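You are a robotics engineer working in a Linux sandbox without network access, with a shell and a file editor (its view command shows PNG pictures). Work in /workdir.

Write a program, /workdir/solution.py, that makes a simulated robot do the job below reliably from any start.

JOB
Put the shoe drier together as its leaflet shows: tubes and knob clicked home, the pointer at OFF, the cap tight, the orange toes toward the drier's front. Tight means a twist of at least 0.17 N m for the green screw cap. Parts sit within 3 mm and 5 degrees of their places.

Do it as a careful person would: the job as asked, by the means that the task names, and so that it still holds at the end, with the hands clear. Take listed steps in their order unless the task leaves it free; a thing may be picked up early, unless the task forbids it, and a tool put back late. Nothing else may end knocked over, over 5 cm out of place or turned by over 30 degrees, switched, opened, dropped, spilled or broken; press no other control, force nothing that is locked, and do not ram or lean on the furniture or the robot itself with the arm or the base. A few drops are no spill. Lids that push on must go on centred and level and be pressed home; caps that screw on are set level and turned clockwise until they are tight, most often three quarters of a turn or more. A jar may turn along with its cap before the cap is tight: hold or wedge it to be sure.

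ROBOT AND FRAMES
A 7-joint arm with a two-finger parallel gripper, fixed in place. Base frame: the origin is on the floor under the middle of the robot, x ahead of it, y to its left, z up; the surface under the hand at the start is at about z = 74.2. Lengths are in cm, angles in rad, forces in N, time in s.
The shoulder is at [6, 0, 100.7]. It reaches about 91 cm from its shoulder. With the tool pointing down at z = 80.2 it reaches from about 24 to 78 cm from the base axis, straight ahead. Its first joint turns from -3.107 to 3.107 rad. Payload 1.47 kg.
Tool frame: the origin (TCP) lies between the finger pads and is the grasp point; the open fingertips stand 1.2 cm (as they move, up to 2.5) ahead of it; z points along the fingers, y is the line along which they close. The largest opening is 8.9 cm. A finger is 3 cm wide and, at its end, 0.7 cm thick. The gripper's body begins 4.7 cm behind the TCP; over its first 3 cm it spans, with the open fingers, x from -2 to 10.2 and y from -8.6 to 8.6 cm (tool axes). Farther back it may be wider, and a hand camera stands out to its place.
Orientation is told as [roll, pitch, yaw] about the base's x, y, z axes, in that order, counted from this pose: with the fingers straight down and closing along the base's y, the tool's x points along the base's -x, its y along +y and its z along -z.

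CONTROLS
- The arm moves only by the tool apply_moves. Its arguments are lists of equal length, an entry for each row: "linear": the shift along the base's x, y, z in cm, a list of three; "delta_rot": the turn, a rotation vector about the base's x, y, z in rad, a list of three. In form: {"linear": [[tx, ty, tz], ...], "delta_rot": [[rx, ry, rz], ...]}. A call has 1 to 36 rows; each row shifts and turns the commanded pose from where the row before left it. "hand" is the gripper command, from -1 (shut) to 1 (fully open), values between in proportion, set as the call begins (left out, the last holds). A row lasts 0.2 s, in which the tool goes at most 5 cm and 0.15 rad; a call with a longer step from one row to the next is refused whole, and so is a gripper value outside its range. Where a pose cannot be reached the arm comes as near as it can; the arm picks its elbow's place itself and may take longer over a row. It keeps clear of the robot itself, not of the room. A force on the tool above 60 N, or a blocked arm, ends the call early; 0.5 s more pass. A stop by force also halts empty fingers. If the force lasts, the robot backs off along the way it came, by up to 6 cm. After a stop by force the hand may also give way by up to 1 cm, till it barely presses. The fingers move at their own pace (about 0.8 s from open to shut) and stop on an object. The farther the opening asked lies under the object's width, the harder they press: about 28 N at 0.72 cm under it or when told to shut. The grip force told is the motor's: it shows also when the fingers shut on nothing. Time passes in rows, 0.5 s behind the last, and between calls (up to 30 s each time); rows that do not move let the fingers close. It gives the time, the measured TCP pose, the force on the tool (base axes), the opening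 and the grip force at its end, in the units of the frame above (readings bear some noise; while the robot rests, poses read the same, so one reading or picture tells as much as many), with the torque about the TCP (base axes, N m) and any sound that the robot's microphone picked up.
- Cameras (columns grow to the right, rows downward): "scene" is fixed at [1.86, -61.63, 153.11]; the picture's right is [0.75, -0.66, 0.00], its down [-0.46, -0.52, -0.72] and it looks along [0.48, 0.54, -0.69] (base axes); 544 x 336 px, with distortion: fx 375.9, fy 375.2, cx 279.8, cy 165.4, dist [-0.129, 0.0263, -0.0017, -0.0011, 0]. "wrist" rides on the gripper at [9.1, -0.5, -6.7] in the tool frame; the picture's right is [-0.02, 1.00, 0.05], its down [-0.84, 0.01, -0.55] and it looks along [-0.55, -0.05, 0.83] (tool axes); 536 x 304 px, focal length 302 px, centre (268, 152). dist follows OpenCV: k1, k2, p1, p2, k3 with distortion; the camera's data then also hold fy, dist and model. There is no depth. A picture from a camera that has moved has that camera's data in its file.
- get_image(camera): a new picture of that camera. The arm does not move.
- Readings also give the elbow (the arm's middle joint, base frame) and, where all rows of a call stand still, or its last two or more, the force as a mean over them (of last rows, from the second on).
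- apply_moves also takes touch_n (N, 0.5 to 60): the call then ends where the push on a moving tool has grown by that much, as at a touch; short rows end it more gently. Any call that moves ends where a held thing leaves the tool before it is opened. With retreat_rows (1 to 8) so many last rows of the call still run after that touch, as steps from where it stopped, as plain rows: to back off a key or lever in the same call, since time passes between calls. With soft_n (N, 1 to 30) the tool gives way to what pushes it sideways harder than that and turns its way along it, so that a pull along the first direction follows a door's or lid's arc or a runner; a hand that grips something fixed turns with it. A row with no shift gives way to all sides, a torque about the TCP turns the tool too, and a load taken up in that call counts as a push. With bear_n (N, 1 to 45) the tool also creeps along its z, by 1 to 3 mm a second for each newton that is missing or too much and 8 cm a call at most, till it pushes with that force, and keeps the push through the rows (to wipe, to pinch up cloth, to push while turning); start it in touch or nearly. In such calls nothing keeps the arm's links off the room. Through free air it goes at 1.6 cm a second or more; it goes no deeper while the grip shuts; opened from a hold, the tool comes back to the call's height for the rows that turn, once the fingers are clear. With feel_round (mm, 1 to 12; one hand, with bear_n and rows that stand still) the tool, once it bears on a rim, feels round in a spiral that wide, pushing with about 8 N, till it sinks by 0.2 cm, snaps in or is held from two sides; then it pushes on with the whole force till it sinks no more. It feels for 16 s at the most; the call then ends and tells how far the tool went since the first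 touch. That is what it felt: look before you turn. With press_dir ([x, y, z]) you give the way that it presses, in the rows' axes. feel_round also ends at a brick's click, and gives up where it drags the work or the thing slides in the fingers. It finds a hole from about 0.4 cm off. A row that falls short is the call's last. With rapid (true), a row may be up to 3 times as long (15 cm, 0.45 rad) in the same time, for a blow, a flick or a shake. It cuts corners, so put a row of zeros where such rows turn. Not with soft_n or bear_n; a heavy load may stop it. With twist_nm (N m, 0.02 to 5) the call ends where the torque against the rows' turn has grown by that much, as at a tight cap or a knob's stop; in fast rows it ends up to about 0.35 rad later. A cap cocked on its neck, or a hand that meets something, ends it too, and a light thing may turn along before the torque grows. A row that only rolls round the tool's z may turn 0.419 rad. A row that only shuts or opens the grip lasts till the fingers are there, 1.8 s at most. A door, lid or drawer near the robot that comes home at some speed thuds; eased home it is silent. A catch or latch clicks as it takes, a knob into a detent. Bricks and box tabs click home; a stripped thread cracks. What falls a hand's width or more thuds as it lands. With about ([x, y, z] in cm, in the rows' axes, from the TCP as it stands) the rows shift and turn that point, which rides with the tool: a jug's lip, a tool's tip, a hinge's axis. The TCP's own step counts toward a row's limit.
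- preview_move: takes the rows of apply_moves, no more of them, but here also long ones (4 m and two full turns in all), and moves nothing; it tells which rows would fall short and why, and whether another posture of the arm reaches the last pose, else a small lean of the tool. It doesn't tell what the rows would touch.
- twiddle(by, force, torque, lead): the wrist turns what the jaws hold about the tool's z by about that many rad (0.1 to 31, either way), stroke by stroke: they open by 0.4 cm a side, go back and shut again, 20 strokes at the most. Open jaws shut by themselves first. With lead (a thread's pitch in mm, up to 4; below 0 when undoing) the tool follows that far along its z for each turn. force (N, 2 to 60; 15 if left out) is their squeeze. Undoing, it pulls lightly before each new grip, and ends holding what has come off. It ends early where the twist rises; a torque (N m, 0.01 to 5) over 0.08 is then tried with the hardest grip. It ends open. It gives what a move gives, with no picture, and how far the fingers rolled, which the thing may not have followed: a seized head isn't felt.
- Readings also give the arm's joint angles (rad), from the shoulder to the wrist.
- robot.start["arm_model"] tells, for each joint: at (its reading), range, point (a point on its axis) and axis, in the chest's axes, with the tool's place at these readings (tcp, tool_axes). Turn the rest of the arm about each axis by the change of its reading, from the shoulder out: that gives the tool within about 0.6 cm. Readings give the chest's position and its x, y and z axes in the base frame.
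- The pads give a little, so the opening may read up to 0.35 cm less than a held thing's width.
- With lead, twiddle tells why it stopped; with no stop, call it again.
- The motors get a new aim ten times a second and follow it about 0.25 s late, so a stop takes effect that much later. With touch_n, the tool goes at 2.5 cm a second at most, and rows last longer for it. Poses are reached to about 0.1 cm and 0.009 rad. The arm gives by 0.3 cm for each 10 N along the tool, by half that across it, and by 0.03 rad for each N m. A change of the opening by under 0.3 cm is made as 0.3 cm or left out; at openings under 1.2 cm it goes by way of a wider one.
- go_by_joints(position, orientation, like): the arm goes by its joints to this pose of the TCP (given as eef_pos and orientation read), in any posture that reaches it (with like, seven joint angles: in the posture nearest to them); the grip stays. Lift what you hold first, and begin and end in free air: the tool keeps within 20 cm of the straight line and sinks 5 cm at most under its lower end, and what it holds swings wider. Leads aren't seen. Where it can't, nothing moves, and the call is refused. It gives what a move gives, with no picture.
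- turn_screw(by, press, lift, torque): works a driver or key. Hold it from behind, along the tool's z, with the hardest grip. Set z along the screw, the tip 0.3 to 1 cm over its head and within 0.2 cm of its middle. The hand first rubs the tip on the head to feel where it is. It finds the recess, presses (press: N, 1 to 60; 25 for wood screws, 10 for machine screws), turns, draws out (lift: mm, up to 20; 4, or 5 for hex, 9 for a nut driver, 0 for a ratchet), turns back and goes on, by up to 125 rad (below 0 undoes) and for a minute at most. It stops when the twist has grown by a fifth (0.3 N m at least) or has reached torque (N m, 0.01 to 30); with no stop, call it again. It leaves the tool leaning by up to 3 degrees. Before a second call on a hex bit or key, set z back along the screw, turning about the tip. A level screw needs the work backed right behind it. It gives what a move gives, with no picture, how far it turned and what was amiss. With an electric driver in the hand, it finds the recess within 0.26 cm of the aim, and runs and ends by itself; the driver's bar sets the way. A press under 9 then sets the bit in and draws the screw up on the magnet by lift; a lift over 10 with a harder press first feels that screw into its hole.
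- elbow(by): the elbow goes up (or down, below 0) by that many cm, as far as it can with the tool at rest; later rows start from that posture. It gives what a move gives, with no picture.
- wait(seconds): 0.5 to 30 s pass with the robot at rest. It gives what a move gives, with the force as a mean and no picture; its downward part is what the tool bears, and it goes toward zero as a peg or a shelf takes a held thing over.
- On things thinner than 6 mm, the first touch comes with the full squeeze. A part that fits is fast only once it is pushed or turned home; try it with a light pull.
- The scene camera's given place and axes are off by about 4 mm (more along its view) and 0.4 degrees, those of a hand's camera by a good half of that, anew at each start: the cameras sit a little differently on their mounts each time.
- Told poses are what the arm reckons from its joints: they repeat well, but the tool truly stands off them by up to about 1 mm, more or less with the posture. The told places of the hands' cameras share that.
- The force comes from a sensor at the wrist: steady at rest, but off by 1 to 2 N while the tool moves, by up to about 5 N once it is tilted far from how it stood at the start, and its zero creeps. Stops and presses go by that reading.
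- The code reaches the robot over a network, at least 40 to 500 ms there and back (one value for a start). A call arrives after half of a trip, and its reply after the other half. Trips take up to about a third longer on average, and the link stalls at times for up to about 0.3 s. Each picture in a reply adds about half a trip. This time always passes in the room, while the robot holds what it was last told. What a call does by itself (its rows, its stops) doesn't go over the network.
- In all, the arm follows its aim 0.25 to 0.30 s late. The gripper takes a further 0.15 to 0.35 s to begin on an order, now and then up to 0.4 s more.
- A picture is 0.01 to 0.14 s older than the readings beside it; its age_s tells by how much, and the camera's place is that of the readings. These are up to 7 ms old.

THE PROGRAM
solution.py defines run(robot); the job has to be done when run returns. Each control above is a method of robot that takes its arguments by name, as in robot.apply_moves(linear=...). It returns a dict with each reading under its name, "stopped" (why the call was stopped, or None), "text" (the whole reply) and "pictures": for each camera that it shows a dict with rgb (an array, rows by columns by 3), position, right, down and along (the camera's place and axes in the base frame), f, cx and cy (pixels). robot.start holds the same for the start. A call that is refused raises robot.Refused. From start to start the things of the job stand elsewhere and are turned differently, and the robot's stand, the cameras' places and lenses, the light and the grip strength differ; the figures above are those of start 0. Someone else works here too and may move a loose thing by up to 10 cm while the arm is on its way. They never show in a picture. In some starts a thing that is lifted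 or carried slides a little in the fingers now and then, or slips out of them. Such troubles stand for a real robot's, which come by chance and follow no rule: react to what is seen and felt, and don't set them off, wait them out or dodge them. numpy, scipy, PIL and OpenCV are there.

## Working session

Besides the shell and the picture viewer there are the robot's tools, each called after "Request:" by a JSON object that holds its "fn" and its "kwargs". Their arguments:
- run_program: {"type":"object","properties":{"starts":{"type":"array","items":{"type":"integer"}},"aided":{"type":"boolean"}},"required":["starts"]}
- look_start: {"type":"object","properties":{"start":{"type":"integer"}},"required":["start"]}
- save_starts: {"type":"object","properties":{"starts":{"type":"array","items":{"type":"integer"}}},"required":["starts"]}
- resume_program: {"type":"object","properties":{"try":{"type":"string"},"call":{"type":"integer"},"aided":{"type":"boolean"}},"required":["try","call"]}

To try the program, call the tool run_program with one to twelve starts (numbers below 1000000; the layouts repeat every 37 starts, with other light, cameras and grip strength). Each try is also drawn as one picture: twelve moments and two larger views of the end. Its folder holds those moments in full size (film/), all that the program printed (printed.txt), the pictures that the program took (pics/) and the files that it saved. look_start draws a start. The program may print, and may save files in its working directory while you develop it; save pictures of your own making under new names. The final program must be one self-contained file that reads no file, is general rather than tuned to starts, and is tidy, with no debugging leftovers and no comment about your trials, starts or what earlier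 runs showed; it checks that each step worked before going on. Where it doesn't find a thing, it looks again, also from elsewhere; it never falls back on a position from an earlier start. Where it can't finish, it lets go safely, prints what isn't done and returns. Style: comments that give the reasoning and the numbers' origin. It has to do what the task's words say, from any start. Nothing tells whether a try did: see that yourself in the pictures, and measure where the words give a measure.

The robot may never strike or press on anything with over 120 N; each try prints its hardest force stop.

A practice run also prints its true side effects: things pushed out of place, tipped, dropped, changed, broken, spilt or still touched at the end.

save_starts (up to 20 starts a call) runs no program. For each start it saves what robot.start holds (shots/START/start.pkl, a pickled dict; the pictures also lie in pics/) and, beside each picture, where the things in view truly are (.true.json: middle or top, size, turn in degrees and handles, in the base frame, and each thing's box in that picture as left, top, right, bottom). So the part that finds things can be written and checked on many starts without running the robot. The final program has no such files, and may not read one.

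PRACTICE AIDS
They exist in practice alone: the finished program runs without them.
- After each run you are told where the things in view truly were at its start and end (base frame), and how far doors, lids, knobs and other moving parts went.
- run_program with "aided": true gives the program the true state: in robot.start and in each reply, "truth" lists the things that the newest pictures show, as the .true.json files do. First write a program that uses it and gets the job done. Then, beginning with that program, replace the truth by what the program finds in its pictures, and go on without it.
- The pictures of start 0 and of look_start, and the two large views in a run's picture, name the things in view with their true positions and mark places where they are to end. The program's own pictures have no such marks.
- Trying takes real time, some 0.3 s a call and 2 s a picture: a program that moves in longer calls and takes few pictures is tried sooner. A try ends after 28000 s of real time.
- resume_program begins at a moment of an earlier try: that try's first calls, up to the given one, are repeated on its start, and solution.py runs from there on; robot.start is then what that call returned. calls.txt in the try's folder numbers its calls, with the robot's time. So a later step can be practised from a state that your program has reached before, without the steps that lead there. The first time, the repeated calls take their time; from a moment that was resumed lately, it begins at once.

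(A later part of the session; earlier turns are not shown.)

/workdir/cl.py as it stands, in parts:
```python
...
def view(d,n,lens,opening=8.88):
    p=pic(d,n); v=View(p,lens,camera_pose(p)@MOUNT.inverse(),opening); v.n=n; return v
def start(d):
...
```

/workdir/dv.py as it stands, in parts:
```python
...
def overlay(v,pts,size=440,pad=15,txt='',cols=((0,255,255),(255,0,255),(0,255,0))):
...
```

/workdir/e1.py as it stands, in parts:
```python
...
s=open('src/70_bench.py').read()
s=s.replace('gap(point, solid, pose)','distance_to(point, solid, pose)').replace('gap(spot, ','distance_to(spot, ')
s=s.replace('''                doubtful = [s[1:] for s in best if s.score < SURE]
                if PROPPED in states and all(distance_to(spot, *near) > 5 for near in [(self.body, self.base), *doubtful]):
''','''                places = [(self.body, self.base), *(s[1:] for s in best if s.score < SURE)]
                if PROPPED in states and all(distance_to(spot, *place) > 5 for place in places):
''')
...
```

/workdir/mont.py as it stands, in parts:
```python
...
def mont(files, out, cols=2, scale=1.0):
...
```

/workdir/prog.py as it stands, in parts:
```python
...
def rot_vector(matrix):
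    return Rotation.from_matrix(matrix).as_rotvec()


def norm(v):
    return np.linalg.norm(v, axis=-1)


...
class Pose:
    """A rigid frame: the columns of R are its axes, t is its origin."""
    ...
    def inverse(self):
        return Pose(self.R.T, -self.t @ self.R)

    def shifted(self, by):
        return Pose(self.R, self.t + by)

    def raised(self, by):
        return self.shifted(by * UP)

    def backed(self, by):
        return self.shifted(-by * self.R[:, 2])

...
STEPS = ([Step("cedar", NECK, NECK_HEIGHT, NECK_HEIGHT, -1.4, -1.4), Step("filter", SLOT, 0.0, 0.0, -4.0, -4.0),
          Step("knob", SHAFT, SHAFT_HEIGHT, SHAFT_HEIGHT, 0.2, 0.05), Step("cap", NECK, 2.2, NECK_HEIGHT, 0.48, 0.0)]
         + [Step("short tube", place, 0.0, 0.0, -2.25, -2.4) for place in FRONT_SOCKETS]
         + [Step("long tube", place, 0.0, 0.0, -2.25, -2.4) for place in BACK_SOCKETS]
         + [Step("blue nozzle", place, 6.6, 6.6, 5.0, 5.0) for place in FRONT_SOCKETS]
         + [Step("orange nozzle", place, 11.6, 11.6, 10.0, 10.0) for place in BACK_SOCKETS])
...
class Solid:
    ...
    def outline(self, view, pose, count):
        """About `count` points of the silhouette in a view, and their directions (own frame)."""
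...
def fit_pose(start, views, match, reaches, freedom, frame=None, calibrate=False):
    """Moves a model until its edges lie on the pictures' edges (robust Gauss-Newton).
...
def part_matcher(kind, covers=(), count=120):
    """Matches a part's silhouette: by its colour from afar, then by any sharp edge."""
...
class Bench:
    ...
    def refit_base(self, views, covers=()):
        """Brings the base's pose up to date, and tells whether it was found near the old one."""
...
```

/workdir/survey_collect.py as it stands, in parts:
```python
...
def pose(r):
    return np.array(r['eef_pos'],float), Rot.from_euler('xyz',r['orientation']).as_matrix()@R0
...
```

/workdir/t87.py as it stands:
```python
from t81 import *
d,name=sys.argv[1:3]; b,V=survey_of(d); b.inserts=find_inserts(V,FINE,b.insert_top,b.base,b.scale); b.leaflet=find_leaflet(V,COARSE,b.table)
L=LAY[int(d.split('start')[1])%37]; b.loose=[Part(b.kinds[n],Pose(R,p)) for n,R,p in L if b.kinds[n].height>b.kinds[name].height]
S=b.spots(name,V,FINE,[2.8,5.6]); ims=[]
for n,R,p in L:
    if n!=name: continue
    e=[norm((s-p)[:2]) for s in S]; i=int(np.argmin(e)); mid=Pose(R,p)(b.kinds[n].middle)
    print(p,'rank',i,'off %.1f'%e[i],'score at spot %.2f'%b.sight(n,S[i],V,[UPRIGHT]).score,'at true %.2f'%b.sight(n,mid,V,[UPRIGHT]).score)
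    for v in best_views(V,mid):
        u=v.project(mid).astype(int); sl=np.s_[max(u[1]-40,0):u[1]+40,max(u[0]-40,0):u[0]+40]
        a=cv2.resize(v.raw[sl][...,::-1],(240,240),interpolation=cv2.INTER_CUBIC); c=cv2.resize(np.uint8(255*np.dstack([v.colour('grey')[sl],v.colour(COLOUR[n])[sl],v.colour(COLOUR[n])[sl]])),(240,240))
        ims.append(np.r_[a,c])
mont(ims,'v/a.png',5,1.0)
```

```bash
cd /workdir && export OMP_NUM_THREADS=1 && cat > t91.py <<'E'
from cl import *
d='048_start219'; b,V,lens,s=start(d); print(b.scale,lens.error)
for st in STEPS:
    if st.name!='orange nozzle': b.fitted[st]=st.home
k=b.kinds['orange nozzle']; O=[s for s in STEPS if s.name=='orange nozzle']; ims=[]
for n in (457,462,478,484,503,508,588,593,616,621):
    v=view(d,n,lens,4.3); 
    st=min(O,key=lambda s:norm((b.base(b.seat(s,0).t)-v.tool.t)[:2]))
    g=b.base@b.seat(st,st.rim)
    hold=Pose(np.eye(3),(0,0,0))
    # start: nozzle under the tool, nominal hold
    if n in(462,484,508,593,621): g=g.raised(.5)
    else: g=g.raised(.6).shifted(.6*v.tool.R[:,1])
    b.refit_base([v],[(k,g)])
    for skew in (.012,.03,.08):
        f=fit_pose(g,[v],part_matcher(k,count=400),(14,10,7,5,3,2,1.5,1.5),(0.1,0.06*skew/.012,0.01,0.003*(1 if skew<.02 else 10),0.08,skew),v.tool.backed(-1))
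        seat=b.base@b.seat(st,st.rim); rel=seat.inverse()@f.pose; h=v.tool.inverse()@f.pose
        print(n,skew,'sup %.2f'%f.support,'rel seat',rel.t,np.degrees(rot_vector(rel.R)).round(1),'in tool',h.t,np.degrees(np.arcsin(h.R[1,1:])).round(1))
    ims.append(overlay(v,[f.pose(k.outline(v,f.pose,200)[0])],txt=str(n)))
mont(ims,'v/a.png',5,1.0)
E
python3 t91.py
```

```text
0.9685460044676776 [ 0.115  0.138  0.44  -0.    -0.    -0.001]
457 0.012 sup 0.86 rel seat [ 0.587 -0.265  0.576] [-3.4 -0.1 -0.4] in tool [0.428 0.267 6.545] [2.5 0.2]
457 0.03 sup 0.94 rel seat [ 0.495 -0.29   0.565] [-4.   1.7 -2.7] in tool [0.406 0.173 6.556] [4.7 2.1]
457 0.08 sup 0.93 rel seat [ 0.487 -0.288  0.566] [-3.9  1.8 -3.2] in tool [0.408 0.166 6.555] [5.2 2.2]
462 0.012 sup 0.88 rel seat [-0.021  0.08   0.509] [ 1.1  0.1 -0.4] in tool [0.664 0.283 6.292] [2.  0.2]
462 0.03 sup 0.66 rel seat [-0.158  0.041  0.489] [-0.1  2.9 -3.1] in tool [0.629 0.144 6.311] [4.7 3.1]
462 0.08 sup 0.74 rel seat [-0.164  0.043  0.49 ] [ 0.   2.9 -4.2] in tool [0.631 0.138 6.311] [5.8 3.1]
478 0.012 sup 0.88 rel seat [ 0.644 -0.068  0.603] [ 0.1 -0.  -0.2] in tool [0.658 0.274 6.286] [1.8 0.2]
478 0.03 sup 0.67 rel seat [ 0.542 -0.118  0.584] [-1.3  2.4 -1.7] in tool [0.611 0.171 6.305] [3.3 2.7]
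478 0.08 sup 0.64 rel seat [ 0.496 -0.122  0.587] [-1.1  3.3 -3.5] in tool [0.608 0.125 6.302] [5.1 3.7]
484 0.012 sup 0.87 rel seat [-0.025  0.092  0.509] [ 1.2  0.1 -0.1] in tool [0.67  0.286 6.241] [1.7 0.2]
484 0.03 sup 0.66 rel seat [-0.173  0.053  0.492] [ 0.3  3.3 -2.5] in tool [0.635 0.137 6.257] [4.2 3.5]
484 0.08 sup 0.84 rel seat [-0.174  0.051  0.487] [-0.1  3.  -4. ] in tool [0.633 0.136 6.263] [5.6 3.1]
503 0.012 sup 0.92 rel seat [ 0.577 -0.017  0.613] [ 0.8  0.  -1. ] in tool [0.688 0.27  6.266] [2.4 0.6]
503 0.03 sup 0.81 rel seat [ 0.473 -0.034  0.594] [-0.3  2.  -3. ] in tool [0.674 0.166 6.285] [4.4 2.6]
503 0.08 sup 0.73 rel seat [ 0.46  -0.034  0.591] [-0.4  2.4 -3.2] in tool [0.675 0.153 6.287] [4.6 3. ]
508 0.012 sup 0.94 rel seat [-0.006  0.096  0.516] [ 1.6  0.1 -0.7] in tool [0.734 0.286 6.257] [2.5 0.3]
508 0.03 sup 0.74 rel seat [-0.134  0.049  0.487] [-0.4  2.8 -2.4] in tool [0.691 0.156 6.286] [4.3 3.1]
508 0.08 sup 0.76 rel seat [-0.139  0.044  0.488] [-0.3  2.7 -4. ] in tool [0.686 0.15  6.285] [5.9 3. ]
588 0.012 sup 0.96 rel seat [0.559 0.047 0.592] [-0.8  0.1  1.2] in tool [0.499 0.267 6.539] [0.8 0.2]
588 0.03 sup 0.96 rel seat [0.52  0.025 0.584] [-1.8  0.9  0.5] in tool [0.479 0.229 6.547] [1.5 1. ]
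588 0.08 sup 0.96 rel seat [0.526 0.024 0.584] [-2.   0.8  0.7] in tool [0.478 0.234 6.546] [1.3 0.9]
593 0.012 sup 0.97 rel seat [ 0.008 -0.003  0.491] [-0.6  0.1  1. ] in tool [0.529 0.281 6.476] [0.2 0.1]
593 0.03 sup 0.74 rel seat [-0.053 -0.014  0.487] [-1.1  1.5 -0.4] in tool [0.519 0.219 6.48 ] [1.6 1.5]
593 0.08 sup 0.95 rel seat [-0.035 -0.026  0.479] [-1.7  1.1 -0. ] in tool [0.507 0.237 6.487] [1.2 1.1]
616 0.012 sup 0.95 rel seat [0.606 0.04  0.588] [-1.3 -0.   0.8] in tool [0.488 0.331 6.568] [1.1 0.2]
616 0.03 sup 0.94 rel seat [0.604 0.041 0.588] [-1.4  0.   0.9] in tool [0.489 0.33  6.569] [1.  0.2]
616 0.08 sup 0.91 rel seat [0.59  0.035 0.585] [-1.6  0.4  0.3] in tool [0.484 0.315 6.571] [1.6 0.6]
621 0.012 sup 0.97 rel seat [0.002 0.039 0.489] [-1.2  0.   0.8] in tool [0.506 0.313 6.531] [0.6 0.4]
621 0.03 sup 0.75 rel seat [-0.025  0.036  0.49 ] [-0.9  0.9  0. ] in tool [0.503 0.285 6.53 ] [1.4 1.3]
621 0.08 sup 0.69 rel seat [-0.03   0.043  0.494] [-0.3  1.2 -0.3] in tool [0.51  0.281 6.526] [1.7 1.5]
```

View /workdir/v/a.png

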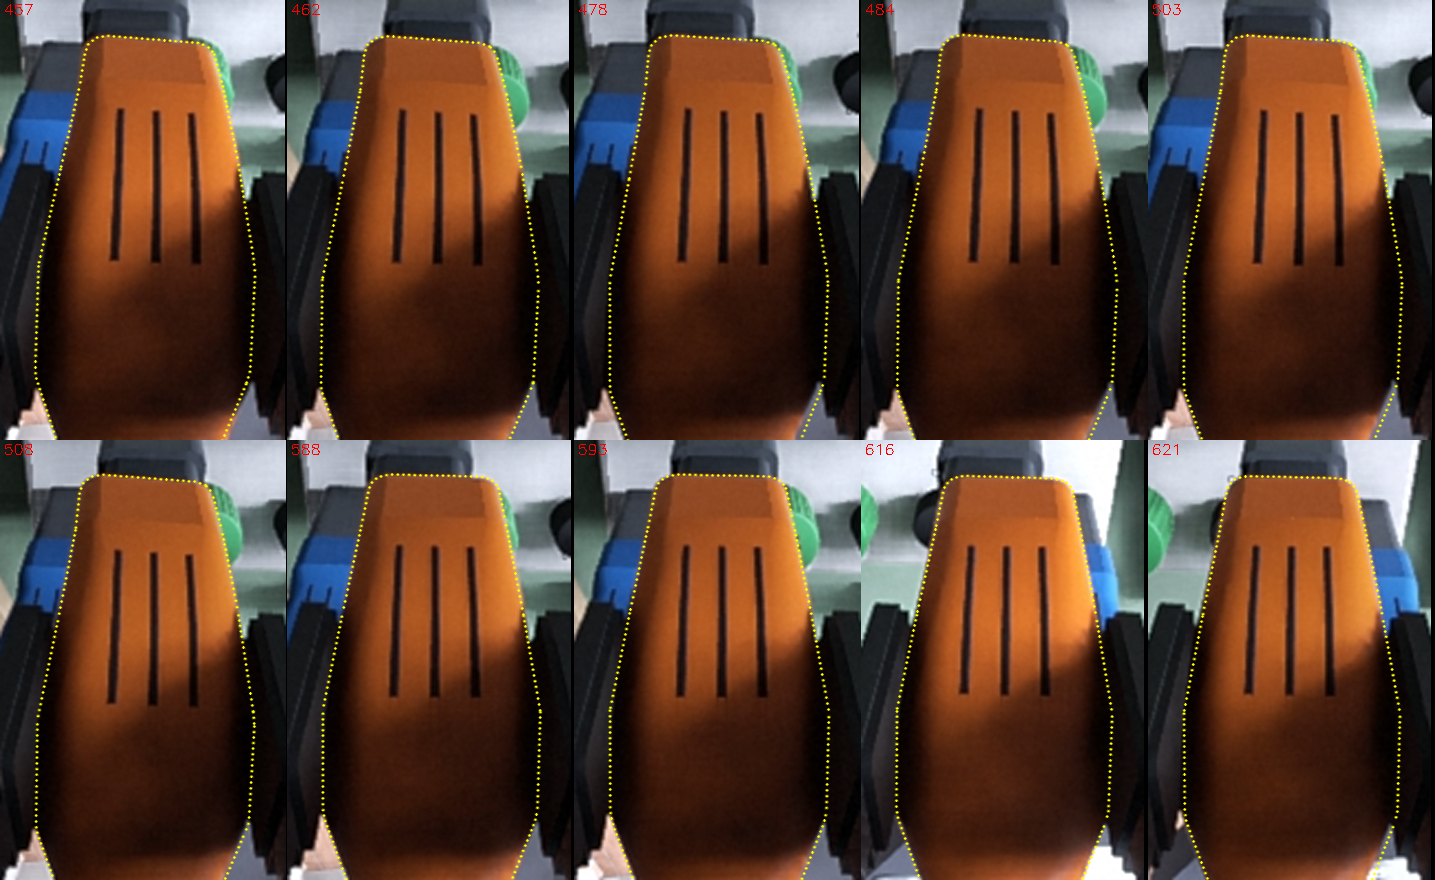

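```bash
cd /workdir && export OMP_NUM_THREADS=1 && python3 t87.py 033_start185 "orange nozzle"; wc -l v/t86.txt; tail -15 v/t86.txt
```

```text
[68.734 23.866 74.331] rank 1 off 2.3 score at spot 0.00 at true 0.00
[34.368 -9.38  74.328] rank 0 off 1.4 score at spot 0.94 at true 0.94
114 v/t86.txt
045_start202 area 1.04 cpu35 glare 175 leaflet True 
045_start203 area 1.04 cpu34 glare 175 leaflet True 
045_start204 area 1.05 cpu32 glare 175 leaflet True 
043_start1011 area 1.04 cpu31 glare 175 leaflet True 
043_start1013 area 1.04 cpu35 glare 175 leaflet True 
043_start1018 area 1.05 cpu34 glare 175 leaflet True 
043_start1051 area 1.05 cpu136 glare 175 leaflet True blue nozzle 0.67, filter 0.70
043_start1061 area 1.04 cpu35 glare 175 leaflet True 
043_start1076 area 1.03 cpu34 glare 175 leaflet True 
043_start1080 area 1.04 cpu35 glare 175 leaflet True 
043_start1081 area 1.04 cpu33 glare 175 leaflet True 
043_start1100 area 1.04 cpu38 glare 175 leaflet True 
043_start1143 area 1.05 cpu35 glare 175 leaflet True 
043_start1147 area 1.04 cpu36 glare 175 leaflet True 
043_start1156 area 1.04 cpu37 glare 175 leaflet True 
```

View /workdir/v/a.png

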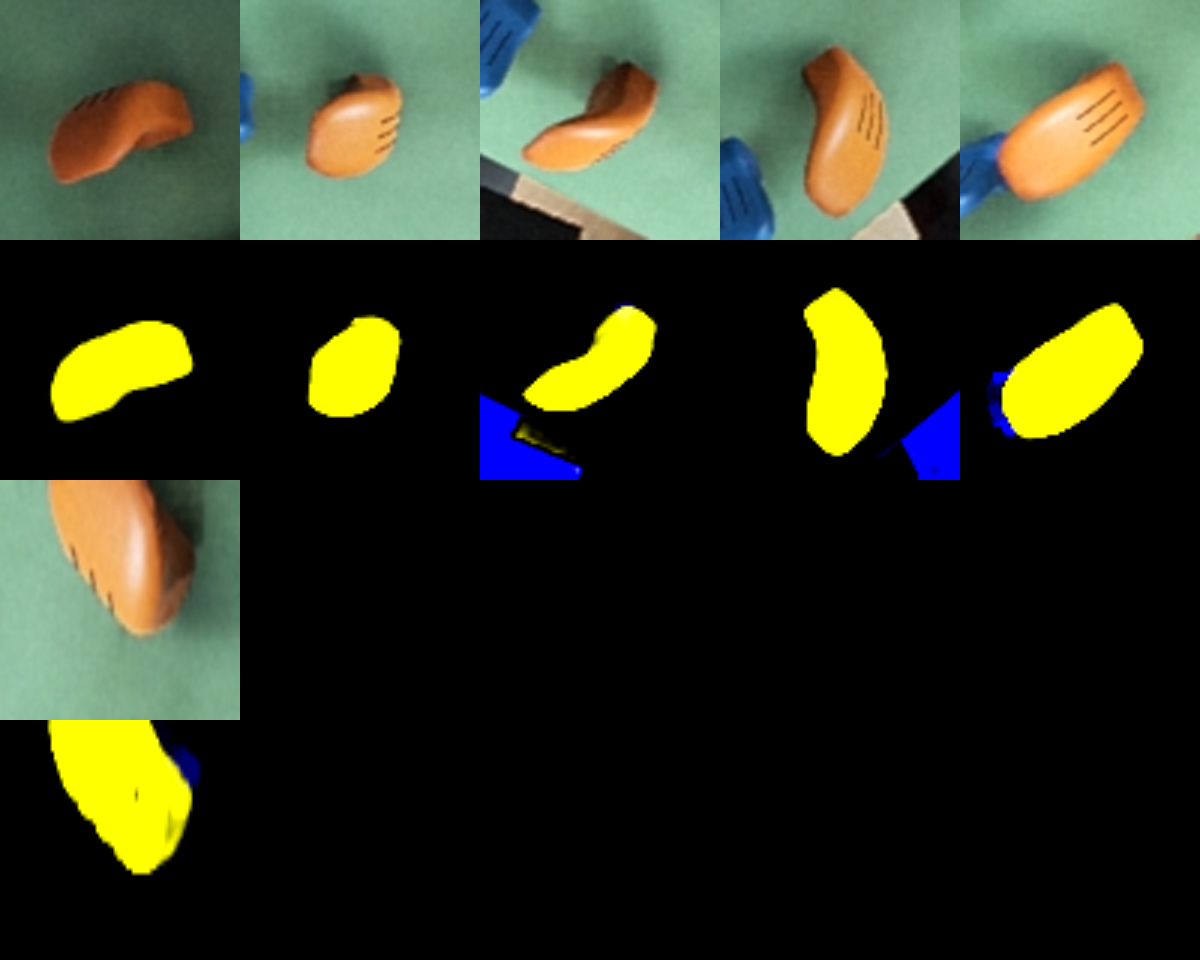

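```bash
cd /workdir && cmp solution.py clean_048.py && echo same; grep -nE 'note\(|open\(.*["'"'"']|pickle|truth|TODO|start [0-9]' solution.py | head; head -40 solution.py
```

```text
same
"""Puts the shoe drier together, in the order of its leaflet.

1. The hand camera surveys the table. Edge models of the kit are fitted to the pictures, which gives the
   base, the kit's scale and every loose part; whatever else stands about is mapped as an obstacle.
2. Each part is taken with a grasp that is free both where it stands and at its seat. Its place in the
   fingers is measured by a touch and a picture, and it is lowered into the seat under a light push.
3. The filter is pressed down. Knob and tubes are pressed until the microphone hears them snap, the knob after
   it is turned to OFF. The cap is screwed down until the wrist feels it tight. The nozzles only sit on the tubes.
4. Every step is checked. After any trouble the hand is freed and the table surveyed anew; a part that
   has fallen over is stood up again before it is fitted.
"""

import itertools
import math
import re
from collections import namedtuple

import cv2
import numpy as np
from scipy import ndimage
from scipy.spatial import ConvexHull, cKDTree
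from scipy.spatial.transform import Rotation
from scipy.stats import theilslopes

cv2.setNumThreads(1)  # processor time passes in the room, so idle worker threads only cost


class Trouble(Exception):
    """A step did not work; the text says what was seen or felt."""


# ---------------------------------------------------------------------------------------------
# Geometry (cm, rad)
# ---------------------------------------------------------------------------------------------

UP = np.array([0.0, 0.0, 1.0])
TOOL_DOWN = np.diag([-1.0, 1.0, -1.0])  # the tool's axes at roll = pitch = yaw = 0


def rot_z(angle):
```

Request:
{"fn": "run_program", "kwargs": {"starts": [228,229,230,231,232,233,234,235,236,237,238,239]}}

```text
start 228: the program ran to its end; ended at 713 s after 476 calls; force stops 0; side effects: none; picture: runs/050_start228/film.png
truly, at the start (base frame, cm): shoe drier base middle [50.5, 43.0, 78.3], turned -67.0 degrees; orange shoe nozzle middle [14.8, 71.4, 78.9], turned -41.0 degrees; blue glove nozzle middle [31.5, 38.0, 78.7], turned -7.0 degrees; orange shoe nozzle middle [40.3, 33.5, 78.9], turned -164.0 degrees; blue glove nozzle middle [72.0, 6.4, 78.7], turned 122.0 degrees; air filter middle [31.9, 58.5, 78.5], turned -50.0 degrees; cedar scent block middle [46.5, 65.1, 76.6], turned 122.0 degrees; long air tube middle [13.0, 55.0, 82.2], turned -51.0 degrees; short air tube middle [49.5, 11.0, 79.9], turned -46.0 degrees; long air tube middle [19.0, 47.7, 82.2], turned -50.0 degrees; short air tube middle [56.3, 4.5, 79.9], turned -43.0 degrees; green screw cap middle [63.6, 21.5, 78.1], turned -107.0 degrees; black timer knob middle [27.5, 64.0, 77.6], turned -57.0 degrees; packing insert middle [22.7, 56.9, 75.8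], turned 130.0 degrees
truly, at the end (base frame, cm): shoe drier base middle [50.5, 43.0, 78.3], turned -67.0 degrees; orange shoe nozzle middle [55.0, 39.2, 94.0], turned -67.0 degrees; blue glove nozzle middle [51.4, 33.9, 89.1], turned -67.0 degrees; orange shoe nozzle middle [50.8, 48.9, 94.0], turned -67.0 degrees; blue glove nozzle middle [44.5, 49.8, 89.1], turned -66.0 degrees; air filter middle [54.0, 44.5, 79.6], turned -67.0 degrees; long air tube middle [56.1, 39.6, 84.9], turned -66.0 degrees; short air tube middle [51.4, 33.8, 82.6], turned -67.0 degrees; long air tube middle [51.9, 49.3, 84.9], turned -67.0 degrees; short air tube middle [44.4, 49.8, 82.6], turned 113.0 degrees; green screw cap middle [46.6, 44.3, 81.9], turned 79.0 degrees; black timer knob middle [48.8, 39.2, 81.4], turned -67.0 degrees
truly, parts that move: card box lid flap turns from 90 (shut) to 0 (open) degrees: 0 at the start, 0 to 0 on the way, 0 at the end; card box left lid wing turns from 90 (shut) to 0 (open) degrees: 0 at the start, 0 to 0 on the way, 0 at the end; card box left back ear turns from 90 (shut) to 0 (open) degrees: 0 at the start, 0 to 0 on the way, 0 at the end
The shoe drier is put together.

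start 229: the program ran to its end; ended at 828 s after 509 calls; force stops 0; side effects: none; picture: runs/050_start229/film.png
truly, at the start (base frame, cm): shoe drier base middle [52.5, -0.1, 77.6], turned -78.0 degrees; orange shoe nozzle middle [39.1, 16.9, 78.2], turned 112.0 degrees; blue glove nozzle middle [64.9, 11.0, 78.0], turned -71.0 degrees; orange shoe nozzle middle [71.1, -21.2, 78.2], turned 162.0 degrees; blue glove nozzle middle [32.6, 0.7, 78.0], turned -56.0 degrees; air filter middle [36.2, -21.7, 77.8], turned 101.0 degrees; cedar scent block middle [64.0, 19.6, 75.9], turned -157.0 degrees; long air tube middle [49.8, 41.2, 81.6], turned 96.0 degrees; short air tube middle [52.8, -18.5, 79.2], turned 100.0 degrees; long air tube middle [50.8, 31.7, 81.6], turned 97.0 degrees; short air tube middle [54.6, -27.8, 79.2], turned 101.0 degrees; green screw cap middle [31.8, 31.1, 77.4], turned 107.0 degrees; black timer knob middle [37.3, -30.0, 76.9], turned -80.0 degrees; packing insert middle [45.1, -24.8, 75.1], turned -79.0 degrees; shoe drier leaflet middle [79.2, 6.5, 87.4], turned -88.0 degrees
truly, at the end (base frame, cm): shoe drier base middle [52.4, -0.1, 77.6], turned -78.0 degrees; orange shoe nozzle middle [56.1, -4.8, 93.4], turned -78.0 degrees; blue glove nozzle middle [47.9, 7.9, 88.4], turned 101.0 degrees; orange shoe nozzle middle [53.9, 5.7, 93.4], turned -79.0 degrees; blue glove nozzle middle [51.4, -9.2, 88.4], turned -79.0 degrees; air filter middle [56.2, 0.7, 79.0], turned 102.0 degrees; long air tube middle [57.2, -4.5, 84.3], turned -78.0 degrees; short air tube middle [47.9, 7.9, 81.9], turned 102.0 degrees; long air tube middle [55.1, 5.9, 84.3], turned 101.0 degrees; short air tube middle [51.4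, -9.2, 81.9], turned 101.0 degrees; green screw cap middle [48.9, 2.0, 81.2], turned -114.0 degrees; black timer knob middle [50.0, -3.4, 80.8], turned -78.0 degrees; shoe drier leaflet middle [79.2, 6.5, 87.4], turned -88.0 degrees
truly, parts that move: card box left lid wing turns from 90 (shut) to 0 (open) degrees: 0 at the start, 0 to 0 on the way, 0 at the end; card box left back ear turns from 90 (shut) to 0 (open) degrees: 0 at the start, 0 to 0 on the way, 0 at the end; card box lid turns from 90 (shut) to 0 (open) degrees: 0 at the start, 0 to 0 on the way, 0 at the end; card box lid flap turns from 90 (shut) to 0 (open) degrees: 0 at the start, 0 to 0 on the way, 0 at the end
cedar: it is no longer where it was seen
The shoe drier is put together.

start 230: the program ran to its end; ended at 826 s after 448 calls; force stops 0; side effects: none; picture: runs/050_start230/film.png
truly, at the start (base frame, cm): shoe drier base middle [42.4, 47.7, 78.1], turned -25.0 degrees; orange shoe nozzle middle [7.4, 68.0, 78.8], turned 42.0 degrees; blue glove nozzle middle [24.0, 38.0, 78.6], turned -126.0 degrees; orange shoe nozzle middle [35.3, 30.9, 78.8], turned -174.0 degrees; blue glove nozzle middle [62.5, 43.9, 78.6], turned 146.0 degrees; air filter middle [47.6, 19.8, 78.4], turned 134.0 degrees; cedar scent block middle [18.3, 35.7, 76.3], turned -33.0 degrees; long air tube middle [20.1, 70.6, 82.5], turned 141.0 degrees; short air tube middle [61.0, 32.6, 79.9], turned -47.0 degrees; long air tube middle [68.3, 25.1, 82.5], turned -46.0 degrees; short air tube middle [28.2, 64.0, 79.9], turned 142.0 degrees; green screw cap middle [14.9, 48.6, 77.9], turned 149.0 degrees; black timer knob middle [55.1, 14.5, 77.4], turned -4.0 degrees; packing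 insert middle [57.7, 22.2, 75.4], turned -46.0 degrees
truly, at the end (base frame, cm): shoe drier base middle [42.2, 47.5, 78.1], turned -24.0 degrees; orange shoe nozzle middle [38.0, 52.5, 95.6], turned -23.0 degrees; blue glove nozzle middle [32.2, 48.5, 90.1], turned -24.0 degrees; orange shoe nozzle middle [48.7, 47.7, 95.6], turned -23.0 degrees; blue glove nozzle middle [49.8, 40.7, 90.1], turned 156.0 degrees; air filter middle [43.9, 51.3, 79.7], turned 156.0 degrees; long air tube middle [49.3, 49.0, 85.5], turned 156.0 degrees; short air tube middle [32.1, 48.5, 82.9], turned -24.0 degrees; long air tube middle [38.5, 53.7, 85.5], turned -24.0 degrees; short air tube middle [49.8, 40.7, 82.9], turned 156.0 degrees; green screw cap middle [38.1, 45.6, 82.2], turned 23.0 degrees; black timer knob middle [43.6, 43.2, 81.6], turned -24.0 degrees; shoe drier leaflet middle [55.3, 70.5, 87.6], turned -44.0 degrees
truly, parts that move: card box left lid wing turns from 90 (shut) to 0 (open) degrees: 0 at the start, 0 to 0 on the way, 0 at the end; card box left back ear turns from 90 (shut) to 0 (open) degrees: 0 at the start, 0 to 0 on the way, 0 at the end; card box lid flap turns from 90 (shut) to 0 (open) degrees: 0 at the start, 0 to 0 on the way, 0 at the end
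The shoe drier is put together.

start 231: the program ran to its end; ended at 779 s after 483 calls; force stops 0; side effects: none; picture: runs/050_start231/film.png
truly, at the start (base frame, cm): shoe drier base middle [51.5, -4.6, 76.8], turned -103.0 degrees; orange shoe nozzle middle [71.9, 19.3, 77.5], turned 156.0 degrees; blue glove nozzle middle [52.8, 39.6, 77.3], turned 142.0 degrees; orange shoe nozzle middle [37.0, 1.2, 77.5], turned -28.0 degrees; blue glove nozzle middle [37.7, -44.6, 77.3], turned -126.0 degrees; air filter middle [33.6, -25.1, 77.1], turned 84.0 degrees; cedar scent block middle [31.8, 32.4, 75.0], turned 139.0 degrees; long air tube middle [51.0, -37.6, 81.3], turned -96.0 degrees; short air tube middle [56.7, 15.3, 78.7], turned 78.0 degrees; long air tube middle [58.8, 25.6, 81.3], turned -102.0 degrees; short air tube middle [52.2, -27.1, 78.7], turned -99.0 degrees; green screw cap middle [36.5, 21.2, 76.6], turned -143.0 degrees; black timer knob middle [32.5, -37.0, 76.1], turned -19.0 degrees; packing insert middle [48.3, 22.5, 74.1], turned -102.0 degrees
truly, at the end (base frame, cm): shoe drier base middle [51.5, -4.5, 76.8], turned -103.0 degrees; orange shoe nozzle middle [55.7, 0.5, 94.4], turned -103.0 degrees; blue glove nozzle middle [46.2, -13.2, 88.9], turned 77.0 degrees; orange shoe nozzle middle [52.9, -11.0, 94.4], turned -103.0 degrees; blue glove nozzle middle [50.7, 5.6, 88.9], turned 76.0 degrees; air filter middle [55.6, -5.5, 78.4], turned 77.0 degrees; long air tube middle [54.3, -11.2, 84.3], turned -103.0 degrees; short air tube middle [46.2, -13.2, 81.6], turned 77.0 degrees; long air tube middle [57.0, 0.2, 84.3], turned -103.0 degrees; short air tube middle [50.6, 5.6, 81.6], turned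 -103.0 degrees; green screw cap middle [48.9, -0.8, 80.9], turned 13.0 degrees; black timer knob middle [47.5, -6.7, 80.4], turned -102.0 degrees
truly, parts that move: card box lid flap turns from 90 (shut) to 0 (open) degrees: 0 at the start, 0 to 0 on the way, 0 at the end; card box left lid wing turns from 90 (shut) to 0 (open) degrees: 0 at the start, 0 to 0 on the way, 0 at the end; card box lid turns from 90 (shut) to 0 (open) degrees: 0 at the start, 0 to 0 on the way, 0 at the end
The shoe drier is put together.

start 232: the program ran to its end; ended at 876 s after 538 calls; force stops 1, the hardest at 60 N; side effects: none; picture: runs/050_start232/film.png
truly, at the start (base frame, cm): shoe drier base middle [40.3, 46.1, 78.6], turned -71.0 degrees; orange shoe nozzle middle [32.9, 29.4, 79.3], turned -22.0 degrees; blue glove nozzle middle [7.1, 39.6, 79.1], turned -33.0 degrees; orange shoe nozzle middle [27.8, 21.7, 79.3], turned 80.0 degrees; blue glove nozzle middle [62.7, 38.9, 79.1], turned 67.0 degrees; air filter middle [6.0, 61.4, 78.9], turned 124.0 degrees; cedar scent block middle [16.6, 32.5, 76.8], turned 167.0 degrees; long air tube middle [59.8, 28.4, 83.0], turned 126.0 degrees; short air tube middle [65.9, 20.0, 80.4], turned 126.0 degrees; long air tube middle [27.1, 63.0, 83.0], turned 124.0 degrees; short air tube middle [21.3, 71.6, 80.4], turned 124.0 degrees; green screw cap middle [50.9, 7.1, 78.4], turned -71.0 degrees; black timer knob middle [13.5, 51.1, 77.9], turned -91.0 degrees; packing insert middle [55.2, 18.5, 75.9], turned -54.0 degrees; laundry detergent middle [67.9, -7.9, 89.2], turned -41.0 degrees
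truly, at the end (base frame, cm): shoe drier base middle [40.3, 46.1, 78.6], turned -71.0 degrees; orange shoe nozzle middle [41.1, 52.5, 96.0], turned -71.0 degrees; blue glove nozzle middle [34.2, 54.1, 90.5], turned -71.0 degrees; orange shoe nozzle middle [44.9, 41.5, 96.0], turned -71.0 degrees; blue glove nozzle middle [40.5, 36.1, 90.5], turned 110.0 degrees; air filter middle [44.2, 47.5, 80.2], turned -71.0 degrees; long air tube middle [42.3, 53.0, 85.9], turned -71.0 degrees; short air tube middle [34.2, 54.1, 83.3], turned -71.0 degrees; long air tube middle [46.2, 42.0, 85.9], turned -70.0 degrees; short air tube middle [40.5, 36.0, 83.3], turned -71.0 degrees; green screw cap middle [36.2, 47.8, 82.6], turned -171.0 degrees; black timer knob middle [38.2, 42.2, 82.1], turned -71.0 degrees; shoe drier leaflet middle [57.9, 67.1, 88.2], turned -49.0 degrees
truly, parts that move: card box left lid wing turns from 90 (shut) to 0 (open) degrees: 0 at the start, 0 to 0 on the way, 0 at the end; card box left back ear turns from 90 (shut) to 0 (open) degrees: 0 at the start, 0 to 0 on the way, 0 at the end; card box lid flap turns from 90 (shut) to 0 (open) degrees: 0 at the start, 0 to 0 on the way, 0 at the end
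blue nozzle: stopped in row 17: the force on the tool passed its limit at 60 N (the readings are from after the stop); the commanded pose is now the measured one
The shoe drier is put together.

start 233: the program ran to its end; ended at 691 s after 433 calls; force stops 0; side effects: none; picture: runs/050_start233/film.png
truly, at the start (base frame, cm): shoe drier base middle [52.7, 3.0, 78.4], turned -95.0 degrees; orange shoe nozzle middle [38.6, 11.7, 79.1], turned -37.0 degrees; blue glove nozzle middle [67.3, 3.3, 78.8], turned 77.0 degrees; orange shoe nozzle middle [23.4, -26.0, 79.1], turned -51.0 degrees; blue glove nozzle middle [33.4, 2.0, 78.8], turned 7.0 degrees; air filter middle [39.4, -18.2, 78.7], turned 79.0 degrees; cedar scent block middle [27.5, 11.3, 76.4], turned 11.0 degrees; long air tube middle [55.5, 26.2, 82.9], turned 84.0 degrees; short air tube middle [56.2, -32.4, 80.2], turned -99.0 degrees; long air tube middle [58.2, -21.8, 82.9], turned 79.0 degrees; short air tube middle [56.6, 36.9, 80.2], turned -98.0 degrees; green screw cap middle [36.5, 30.5, 78.2], turned 157.0 degrees; black timer knob middle [37.2, -25.8, 77.6], turned -25.0 degrees; packing insert middle [46.1, 32.6, 75.6], turned -96.0 degrees; oven cleaner can middle [73.3, 33.7, 85.3], turned -177.0 degrees
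truly, at the end (base frame, cm): shoe drier base middle [52.7, 3.0, 78.4], turned -94.0 degrees; orange shoe nozzle middle [56.1, 8.8, 96.4], turned -95.0 degrees; blue glove nozzle middle [48.7, -6.6, 90.7], turned -95.0 degrees; orange shoe nozzle middle [55.2, -3.3, 96.4], turned -95.0 degrees; blue glove nozzle middle [50.2, 13.2, 90.7], turned 85.0 degrees; air filter middle [57.0, 2.7, 80.0], turned 85.0 degrees; long air tube middle [56.5, -3.4, 86.0], turned 85.0 degrees; short air tube middle [50.2, 13.2, 83.3], turned 86.0 degrees; long air tube middle [57.5, 8.7, 86.0], turned 85.0 degrees; short air tube middle [48.7, -6.6, 83.3], turned 85.0 degrees; green screw cap middle [49.5, 6.4, 82.5], turned -2.0 degrees; black timer knob middle [49.0, 0.2, 82.0], turned -94.0 degrees
truly, parts that move: card box lid flap turns from 90 (shut) to 0 (open) degrees: 0 at the start, 0 to 0 on the way, 0 at the end; card box left lid wing turns from 90 (shut) to 0 (open) degrees: 0 at the start, 0 to 0 on the way, 0 at the end; card box lid turns from 90 (shut) to 0 (open) degrees: 0 at the start, 0 to 0 on the way, 0 at the end
The shoe drier is put together.

start 234: the program ran to its end; ended at 877 s after 474 calls; force stops 0; side effects: none; picture: runs/050_start234/film.png
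truly, at the start (base frame, cm): shoe drier base middle [42.2, 46.3, 78.4], turned -44.0 degrees; orange shoe nozzle middle [29.9, 29.4, 79.1], turned 79.0 degrees; blue glove nozzle middle [38.2, 32.8, 78.8], turned 176.0 degrees; orange shoe nozzle middle [68.7, 16.3, 79.1], turned -121.0 degrees; blue glove nozzle middle [66.5, 36.5, 78.8], turned 150.0 degrees; air filter middle [27.8, 63.8, 78.7], turned -42.0 degrees; cedar scent block middle [11.6, 74.4, 76.6], turned 171.0 degrees; long air tube middle [53.4, 10.9, 82.7], turned -45.0 degrees; short air tube middle [46.2, 18.2, 80.2], turned -45.0 degrees; long air tube middle [8.1, 57.1, 82.7], turned 138.0 degrees; short air tube middle [15.8, 50.3, 80.2], turned 138.0 degrees; green screw cap middle [60.4, 31.0, 78.2], turned 108.0 degrees; black timer knob middle [18.5, 69.1, 77.7], turned 118.0 degrees; packing insert middle [18.2, 60.7, 75.8], turned 138.0 degrees
truly, at the end (base frame, cm): shoe drier base middle [42.1, 46.3, 78.4], turned -44.0 degrees; orange shoe nozzle middle [48.2, 44.4, 95.5], turned -44.0 degrees; blue glove nozzle middle [46.8, 37.6, 90.1], turned 136.0 degrees; orange shoe nozzle middle [39.9, 52.4, 95.5], turned -45.0 degrees; blue glove nozzle middle [33.2, 50.6, 90.1], turned -44.0 degrees; air filter middle [45.0, 49.2, 79.9], turned -44.0 degrees; long air tube middle [49.1, 45.3, 85.6], turned -44.0 degrees; short air tube middle [33.2, 50.6, 83.1], turned -44.0 degrees; long air tube middle [40.8, 53.2, 85.6], turned 136.0 degrees; short air tube middle [46.8, 37.5, 83.1], turned 136.0 degrees; green screw cap middle [37.7, 46.0, 82.4], turned -132.0 degrees; black timer knob middle [42.0, 41.9, 81.9], turned -44.0 degrees
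truly, parts that move: card box lid flap turns from 90 (shut) to 0 (open) degrees: 0 at the start, 0 to 0 on the way, 0 at the end; card box left lid wing turns from 90 (shut) to 0 (open) degrees: 0 at the start, 0 to 0 on the way, 0 at the end; card box left back ear turns from 90 (shut) to 0 (open) degrees: 0 at the start, 0 to 0 on the way, 0 at the end; card box lid turns from 90 (shut) to 0 (open) degrees: 0 at the start, 0 to 0 on the way, 0 at the end
The shoe drier is put together.

start 235: the program ran to its end; ended at 743 s after 443 calls; force stops 0; side effects: none; picture: runs/050_start235/film.png
truly, at the start (base frame, cm): shoe drier base middle [39.8, 42.1, 78.4], turned -26.0 degrees; orange shoe nozzle middle [24.0, 73.2, 79.1], turned 36.0 degrees; blue glove nozzle middle [6.1, 37.0, 78.8], turned -87.0 degrees; orange shoe nozzle middle [51.1, 18.3, 79.9], turned -22.0 degrees; blue glove nozzle middle [73.7, 31.9, 78.8], turned -90.0 degrees; air filter middle [48.1, 10.8, 78.6], turned 158.0 degrees; cedar scent block middle [16.4, 33.9, 76.5], turned 130.0 degrees; long air tube middle [64.6, 23.9, 82.8], turned -23.0 degrees; short air tube middle [23.7, 59.1, 80.2], turned 142.0 degrees; long air tube middle [55.0, 27.8, 82.8], turned 158.0 degrees; short air tube middle [15.5, 65.5, 80.2], turned -37.0 degrees; green screw cap middle [12.4, 41.9, 78.2], turned 152.0 degrees; black timer knob middle [56.9, 5.5, 77.7], turned 145.0 degrees; packing insert middle [56.2, 17.0, 75.7], turned -22.0 degrees
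truly, at the end (base frame, cm): shoe drier base middle [39.7, 42.1, 78.4], turned -26.0 degrees; orange shoe nozzle middle [46.1, 42.1, 95.7], turned -27.0 degrees; blue glove nozzle middle [29.7, 43.4, 90.3], turned -26.0 degrees; orange shoe nozzle middle [35.7, 47.2, 95.7], turned -26.0 degrees; blue glove nozzle middle [47.0, 35.2, 90.3], turned -26.0 degrees; air filter middle [41.5, 45.8, 79.9], turned 154.0 degrees; long air tube middle [46.7, 43.3, 85.7], turned -26.0 degrees; short air tube middle [46.9, 35.1, 83.1], turned -26.0 degrees; long air tube middle [36.2, 48.3, 85.7], turned 154.0 degrees; short air tube middle [29.7, 43.4, 83.1], turned -26.0 degrees; green screw cap middle [35.5, 40.4, 82.4], turned 52.0 degrees; black timer knob middle [41.0, 37.8, 81.8], turned -26.0 degrees
truly, parts that move: card box left lid wing turns from 90 (shut) to 0 (open) degrees: 0 at the start, 0 to 0 on the way, 0 at the end; card box left back ear turns from 90 (shut) to 0 (open) degrees: 0 at the start, 0 to 0 on the way, 0 at the end; card box lid flap turns from 90 (shut) to 0 (open) degrees: 0 at the start, 0 to 0 on the way, 0 at the end; card box lid turns from 90 (shut) to 0 (open) degrees: 0 at the start, 0 to 0 on the way, 0 at the end
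The shoe drier is put together.

start 236: the program ran to its end; ended at 719 s after 441 calls; force stops 0; side effects: none; picture: runs/050_start236/film.png
truly, at the start (base frame, cm): shoe drier base middle [54.8, 0.8, 78.0], turned -80.0 degrees; orange shoe nozzle middle [53.9, 48.1, 78.8], turned -68.0 degrees; blue glove nozzle middle [62.7, 47.6, 78.5], turned -5.0 degrees; orange shoe nozzle middle [41.1, 2.1, 78.8], turned -31.0 degrees; blue glove nozzle middle [67.2, -21.0, 78.5], turned -152.0 degrees; air filter middle [57.3, 25.6, 78.3], turned -91.0 degrees; cedar scent block middle [40.6, 45.9, 76.1], turned -113.0 degrees; long air tube middle [37.0, -31.4, 82.6], turned -92.0 degrees; short air tube middle [38.2, 25.8, 79.9], turned -90.0 degrees; long air tube middle [37.3, -20.6, 82.6], turned -92.0 degrees; short air tube middle [38.3, 36.6, 79.9], turned -91.0 degrees; green screw cap middle [57.6, -20.1, 77.8], turned 106.0 degrees; black timer knob middle [58.0, 34.9, 77.3], turned -71.0 degrees; packing insert middle [47.1, -26.3, 75.2], turned 88.0 degrees
truly, at the end (base frame, cm): shoe drier base middle [54.7, 0.8, 78.0], turned -80.0 degrees; orange shoe nozzle middle [56.6, 7.3, 96.0], turned -80.0 degrees; blue glove nozzle middle [53.3, -9.6, 90.4], turned -79.0 degrees; orange shoe nozzle middle [58.7, -4.7, 96.0], turned -79.0 degrees; blue glove nozzle middle [49.8, 10.0, 90.4], turned -80.0 degrees; air filter middle [58.9, 1.5, 79.6], turned -80.0 degrees; long air tube middle [60.0, -4.4, 85.6], turned -80.0 degrees; short air tube middle [53.3, -9.6, 82.9], turned 100.0 degrees; long air tube middle [57.9, 7.5, 85.6], turned -80.0 degrees; short air tube middle [49.7, 10.0, 82.9], turned -80.0 degrees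; green screw cap middle [50.7, 3.2, 82.2], turned -80.0 degrees; black timer knob middle [51.9, -2.9, 81.6], turned -80.0 degrees
truly, parts that move: card box left lid wing turns from 90 (shut) to 0 (open) degrees: 0 at the start, 0 to 0 on the way, 0 at the end; card box left back ear turns from 90 (shut) to 0 (open) degrees: 0 at the start, 0 to 0 on the way, 0 at the end; card box lid turns from 90 (shut) to 0 (open) degrees: 0 at the start, 0 to 0 on the way, 0 at the end; card box lid flap turns from 90 (shut) to 0 (open) degrees: 0 at the start, 0 to 0 on the way, 0 at the end
The shoe drier is put together.

start 237: the program did not end by itself; ended at 154 s after 97 calls; force stops 0; side effects: none; picture: runs/050_start237/film.png
truly, at the start (base frame, cm): shoe drier base middle [52.2, 16.8, 77.4], turned -97.0 degrees; orange shoe nozzle middle [33.0, 56.5, 78.1], turned -41.0 degrees; blue glove nozzle middle [60.6, 53.4, 77.8], turned 46.0 degrees; orange shoe nozzle middle [35.0, 8.5, 78.1], turned -177.0 degrees; blue glove nozzle middle [31.8, 0.7, 77.8], turned -52.0 degrees; air filter middle [40.2, -8.2, 77.7], turned 101.0 degrees; cedar scent block middle [38.2, 21.2, 75.8], turned 27.0 degrees; long air tube middle [45.7, 45.2, 81.5], turned 103.0 degrees; short air tube middle [58.5, -14.3, 79.1], turned -78.0 degrees; long air tube middle [47.9, 36.0, 81.5], turned 102.0 degrees; short air tube middle [56.7, -5.0, 79.1], turned -79.0 degrees; green screw cap middle [29.4, 31.6, 77.3], turned 69.0 degrees; black timer knob middle [42.4, -15.4, 76.8], turned -80.0 degrees; packing insert middle [38.3, 38.7, 75.0], turned -77.0 degrees
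truly, at the end (base frame, cm): shoe drier base middle [52.2, 16.8, 77.4], turned -97.0 degrees; orange shoe nozzle middle [33.0, 56.5, 78.1], turned -41.0 degrees; blue glove nozzle middle [60.6, 53.4, 77.8], turned 46.0 degrees; orange shoe nozzle middle [35.0, 8.5, 78.1], turned -177.0 degrees; blue glove nozzle middle [31.8, 0.7, 77.8], turned -52.0 degrees; air filter middle [40.2, -8.2, 77.7], turned 101.0 degrees; cedar scent block middle [44.8, 20.1, 75.8], turned 24.0 degrees; long air tube middle [45.7, 45.2, 81.5], turned 103.0 degrees; short air tube middle [58.5, -14.3, 79.1], turned -78.0 degrees; long air tube middle [47.9, 36.0, 81.5], turned 102.0 degrees; short air tube middle [56.7, -5.0, 79.1], turned -79.0 degrees; green screw cap middle [29.4, 31.6, 77.3], turned 69.0 degrees; black timer knob middle [42.4, -15.4, 76.8], turned -80.0 degrees; packing insert middle [38.3, 38.7, 75.0], turned -77.0 degrees; shoe drier leaflet middle [76.5, 19.8, 87.3], turned -81.0 degrees; packing insert middle [49.0, -11.3, 75.0], turned -79.0 degrees
truly, parts that move: card box lid flap turns from 90 (shut) to 0 (open) degrees: 0 at the start, 0 to 0 on the way, 0 at the end; card box left lid wing turns from 90 (shut) to 0 (open) degrees: 0 at the start, 0 to 0 on the way, 0 at the end
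cedar: the part slipped out of the fingers

start 238: the program ran to its end; ended at 793 s after 509 calls; force stops 0; side effects: none; picture: runs/050_start238/film.png
truly, at the start (base frame, cm): shoe drier base middle [49.6, 5.7, 77.0], turned 77.0 degrees; orange shoe nozzle middle [73.4, 30.9, 77.7], turned -32.0 degrees; blue glove nozzle middle [31.4, 21.3, 77.4], turned 79.0 degrees; orange shoe nozzle middle [36.1, 1.8, 77.7], turned -180.0 degrees; blue glove nozzle middle [26.8, -21.1, 77.4], turned 160.0 degrees; air filter middle [41.9, -16.7, 77.3], turned 69.0 degrees; cedar scent block middle [75.5, 42.1, 75.1], turned 92.0 degrees; long air tube middle [58.8, 39.5, 81.4], turned 94.0 degrees; short air tube middle [59.6, 29.0, 78.8], turned -87.0 degrees; long air tube middle [59.4, -23.4, 81.4], turned 69.0 degrees; short air tube middle [55.6, -33.2, 78.8], turned 69.0 degrees; green screw cap middle [43.1, 25.9, 76.8], turned 152.0 degrees; black timer knob middle [36.8, -28.8, 76.3], turned -179.0 degrees; packing insert middle [48.4, -24.9, 74.3], turned -111.0 degrees
truly, at the end (base frame, cm): shoe drier base middle [49.6, 5.7, 77.0], turned 77.0 degrees; orange shoe nozzle middle [45.4, 0.6, 94.6], turned 77.0 degrees; blue glove nozzle middle [50.5, -4.4, 89.1], turned -103.0 degrees; orange shoe nozzle middle [48.1, 12.1, 94.6], turned 77.0 degrees; blue glove nozzle middle [54.9, 14.5, 89.1], turned -104.0 degrees; air filter middle [45.5, 6.7, 78.5], turned 77.0 degrees; long air tube middle [44.1, 0.9, 84.4], turned 77.0 degrees; short air tube middle [54.9, 14.5, 81.8], turned -103.0 degrees; long air tube middle [46.8, 12.4, 84.4], turned -103.0 degrees; short air tube middle [50.5, -4.4, 81.8], turned 77.0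 degrees; green screw cap middle [52.2, 2.0, 81.1], turned 37.0 degrees; black timer knob middle [53.6, 7.9, 80.5], turned 78.0 degrees
truly, parts that move: card box left lid wing turns from 90 (shut) to 0 (open) degrees: 0 at the start, 0 to 0 on the way, 0 at the end; card box lid flap turns from 90 (shut) to 0 (open) degrees: 0 at the start, 0 to 0 on the way, 0 at the end; card box lid turns from 90 (shut) to 0 (open) degrees: 0 at the start, 0 to 0 on the way, 0 at the end
The shoe drier is put together.

start 239: the program ran to its end; ended at 854 s after 485 calls; force stops 0; side effects: none; picture: runs/050_start239/film.png
truly, at the start (base frame, cm): shoe drier base middle [41.0, 42.3, 78.1], turned -56.0 degrees; orange shoe nozzle middle [0.7, 65.7, 78.8], turned -137.0 degrees; blue glove nozzle middle [30.7, 72.0, 78.6], turned 104.0 degrees; orange shoe nozzle middle [33.4, 25.0, 78.8], turned 67.0 degrees; blue glove nozzle middle [62.1, 36.6, 78.6], turned -49.0 degrees; air filter middle [45.5, 12.3, 78.4], turned 130.0 degrees; cedar scent block middle [2.9, 43.8, 76.3], turned -66.0 degrees; long air tube middle [18.6, 68.4, 82.6], turned 139.0 degrees; short air tube middle [26.7, 61.5, 80.0], turned 139.0 degrees; long air tube middle [59.9, 24.3, 82.6], turned 130.0 degrees; short air tube middle [66.7, 16.1, 80.0], turned 127.0 degrees; green screw cap middle [12.1, 46.5, 77.9], turned -47.0 degrees; black timer knob middle [50.1, 3.5, 77.4], turned 100.0 degrees; packing insert middle [55.8, 14.0, 75.4], turned -50.0 degrees
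truly, at the end (base frame, cm): shoe drier base middle [40.9, 42.3, 78.1], turned -56.0 degrees; orange shoe nozzle middle [46.7, 39.0, 95.8], turned -56.0 degrees; blue glove nozzle middle [43.7, 32.5, 90.3], turned -57.0 degrees; orange shoe nozzle middle [40.1, 48.9, 95.8], turned -56.0 degrees; blue glove nozzle middle [32.9, 48.7, 90.3], turned 123.0 degrees; air filter middle [44.5, 44.7, 79.7], turned 124.0 degrees; long air tube middle [47.8, 39.7, 85.6], turned -56.0 degrees; short air tube middle [43.7, 32.5, 82.9], turned 123.0 degrees; long air tube middle [41.2, 49.6, 85.6], turned -56.0 degrees; short air tube middle [32.9, 48.7, 82.9], turned -56.0 degrees; green screw cap middle [36.4, 43.0, 82.2], turned 47.0 degrees; black timer knob middle [39.8, 37.9, 81.7], turned -56.0 degrees
truly, parts that move: card box left lid wing turns from 90 (shut) to 0 (open) degrees: 0 at the start, 0 to 0 on the way, 0 at the end; card box left back ear turns from 90 (shut) to 0 (open) degrees: 0 at the start, 0 to 0 on the way, 0 at the end; card box lid turns from 90 (shut) to 0 (open) degrees: 0 at the start, 0 to 0 on the way, 0 at the end; card box lid flap turns from 90 (shut) to 0 (open) degrees: 0 at the start, 0 to 0 on the way, 0 at the end
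knob: it is no longer where it was seen
The shoe drier is put together.
```

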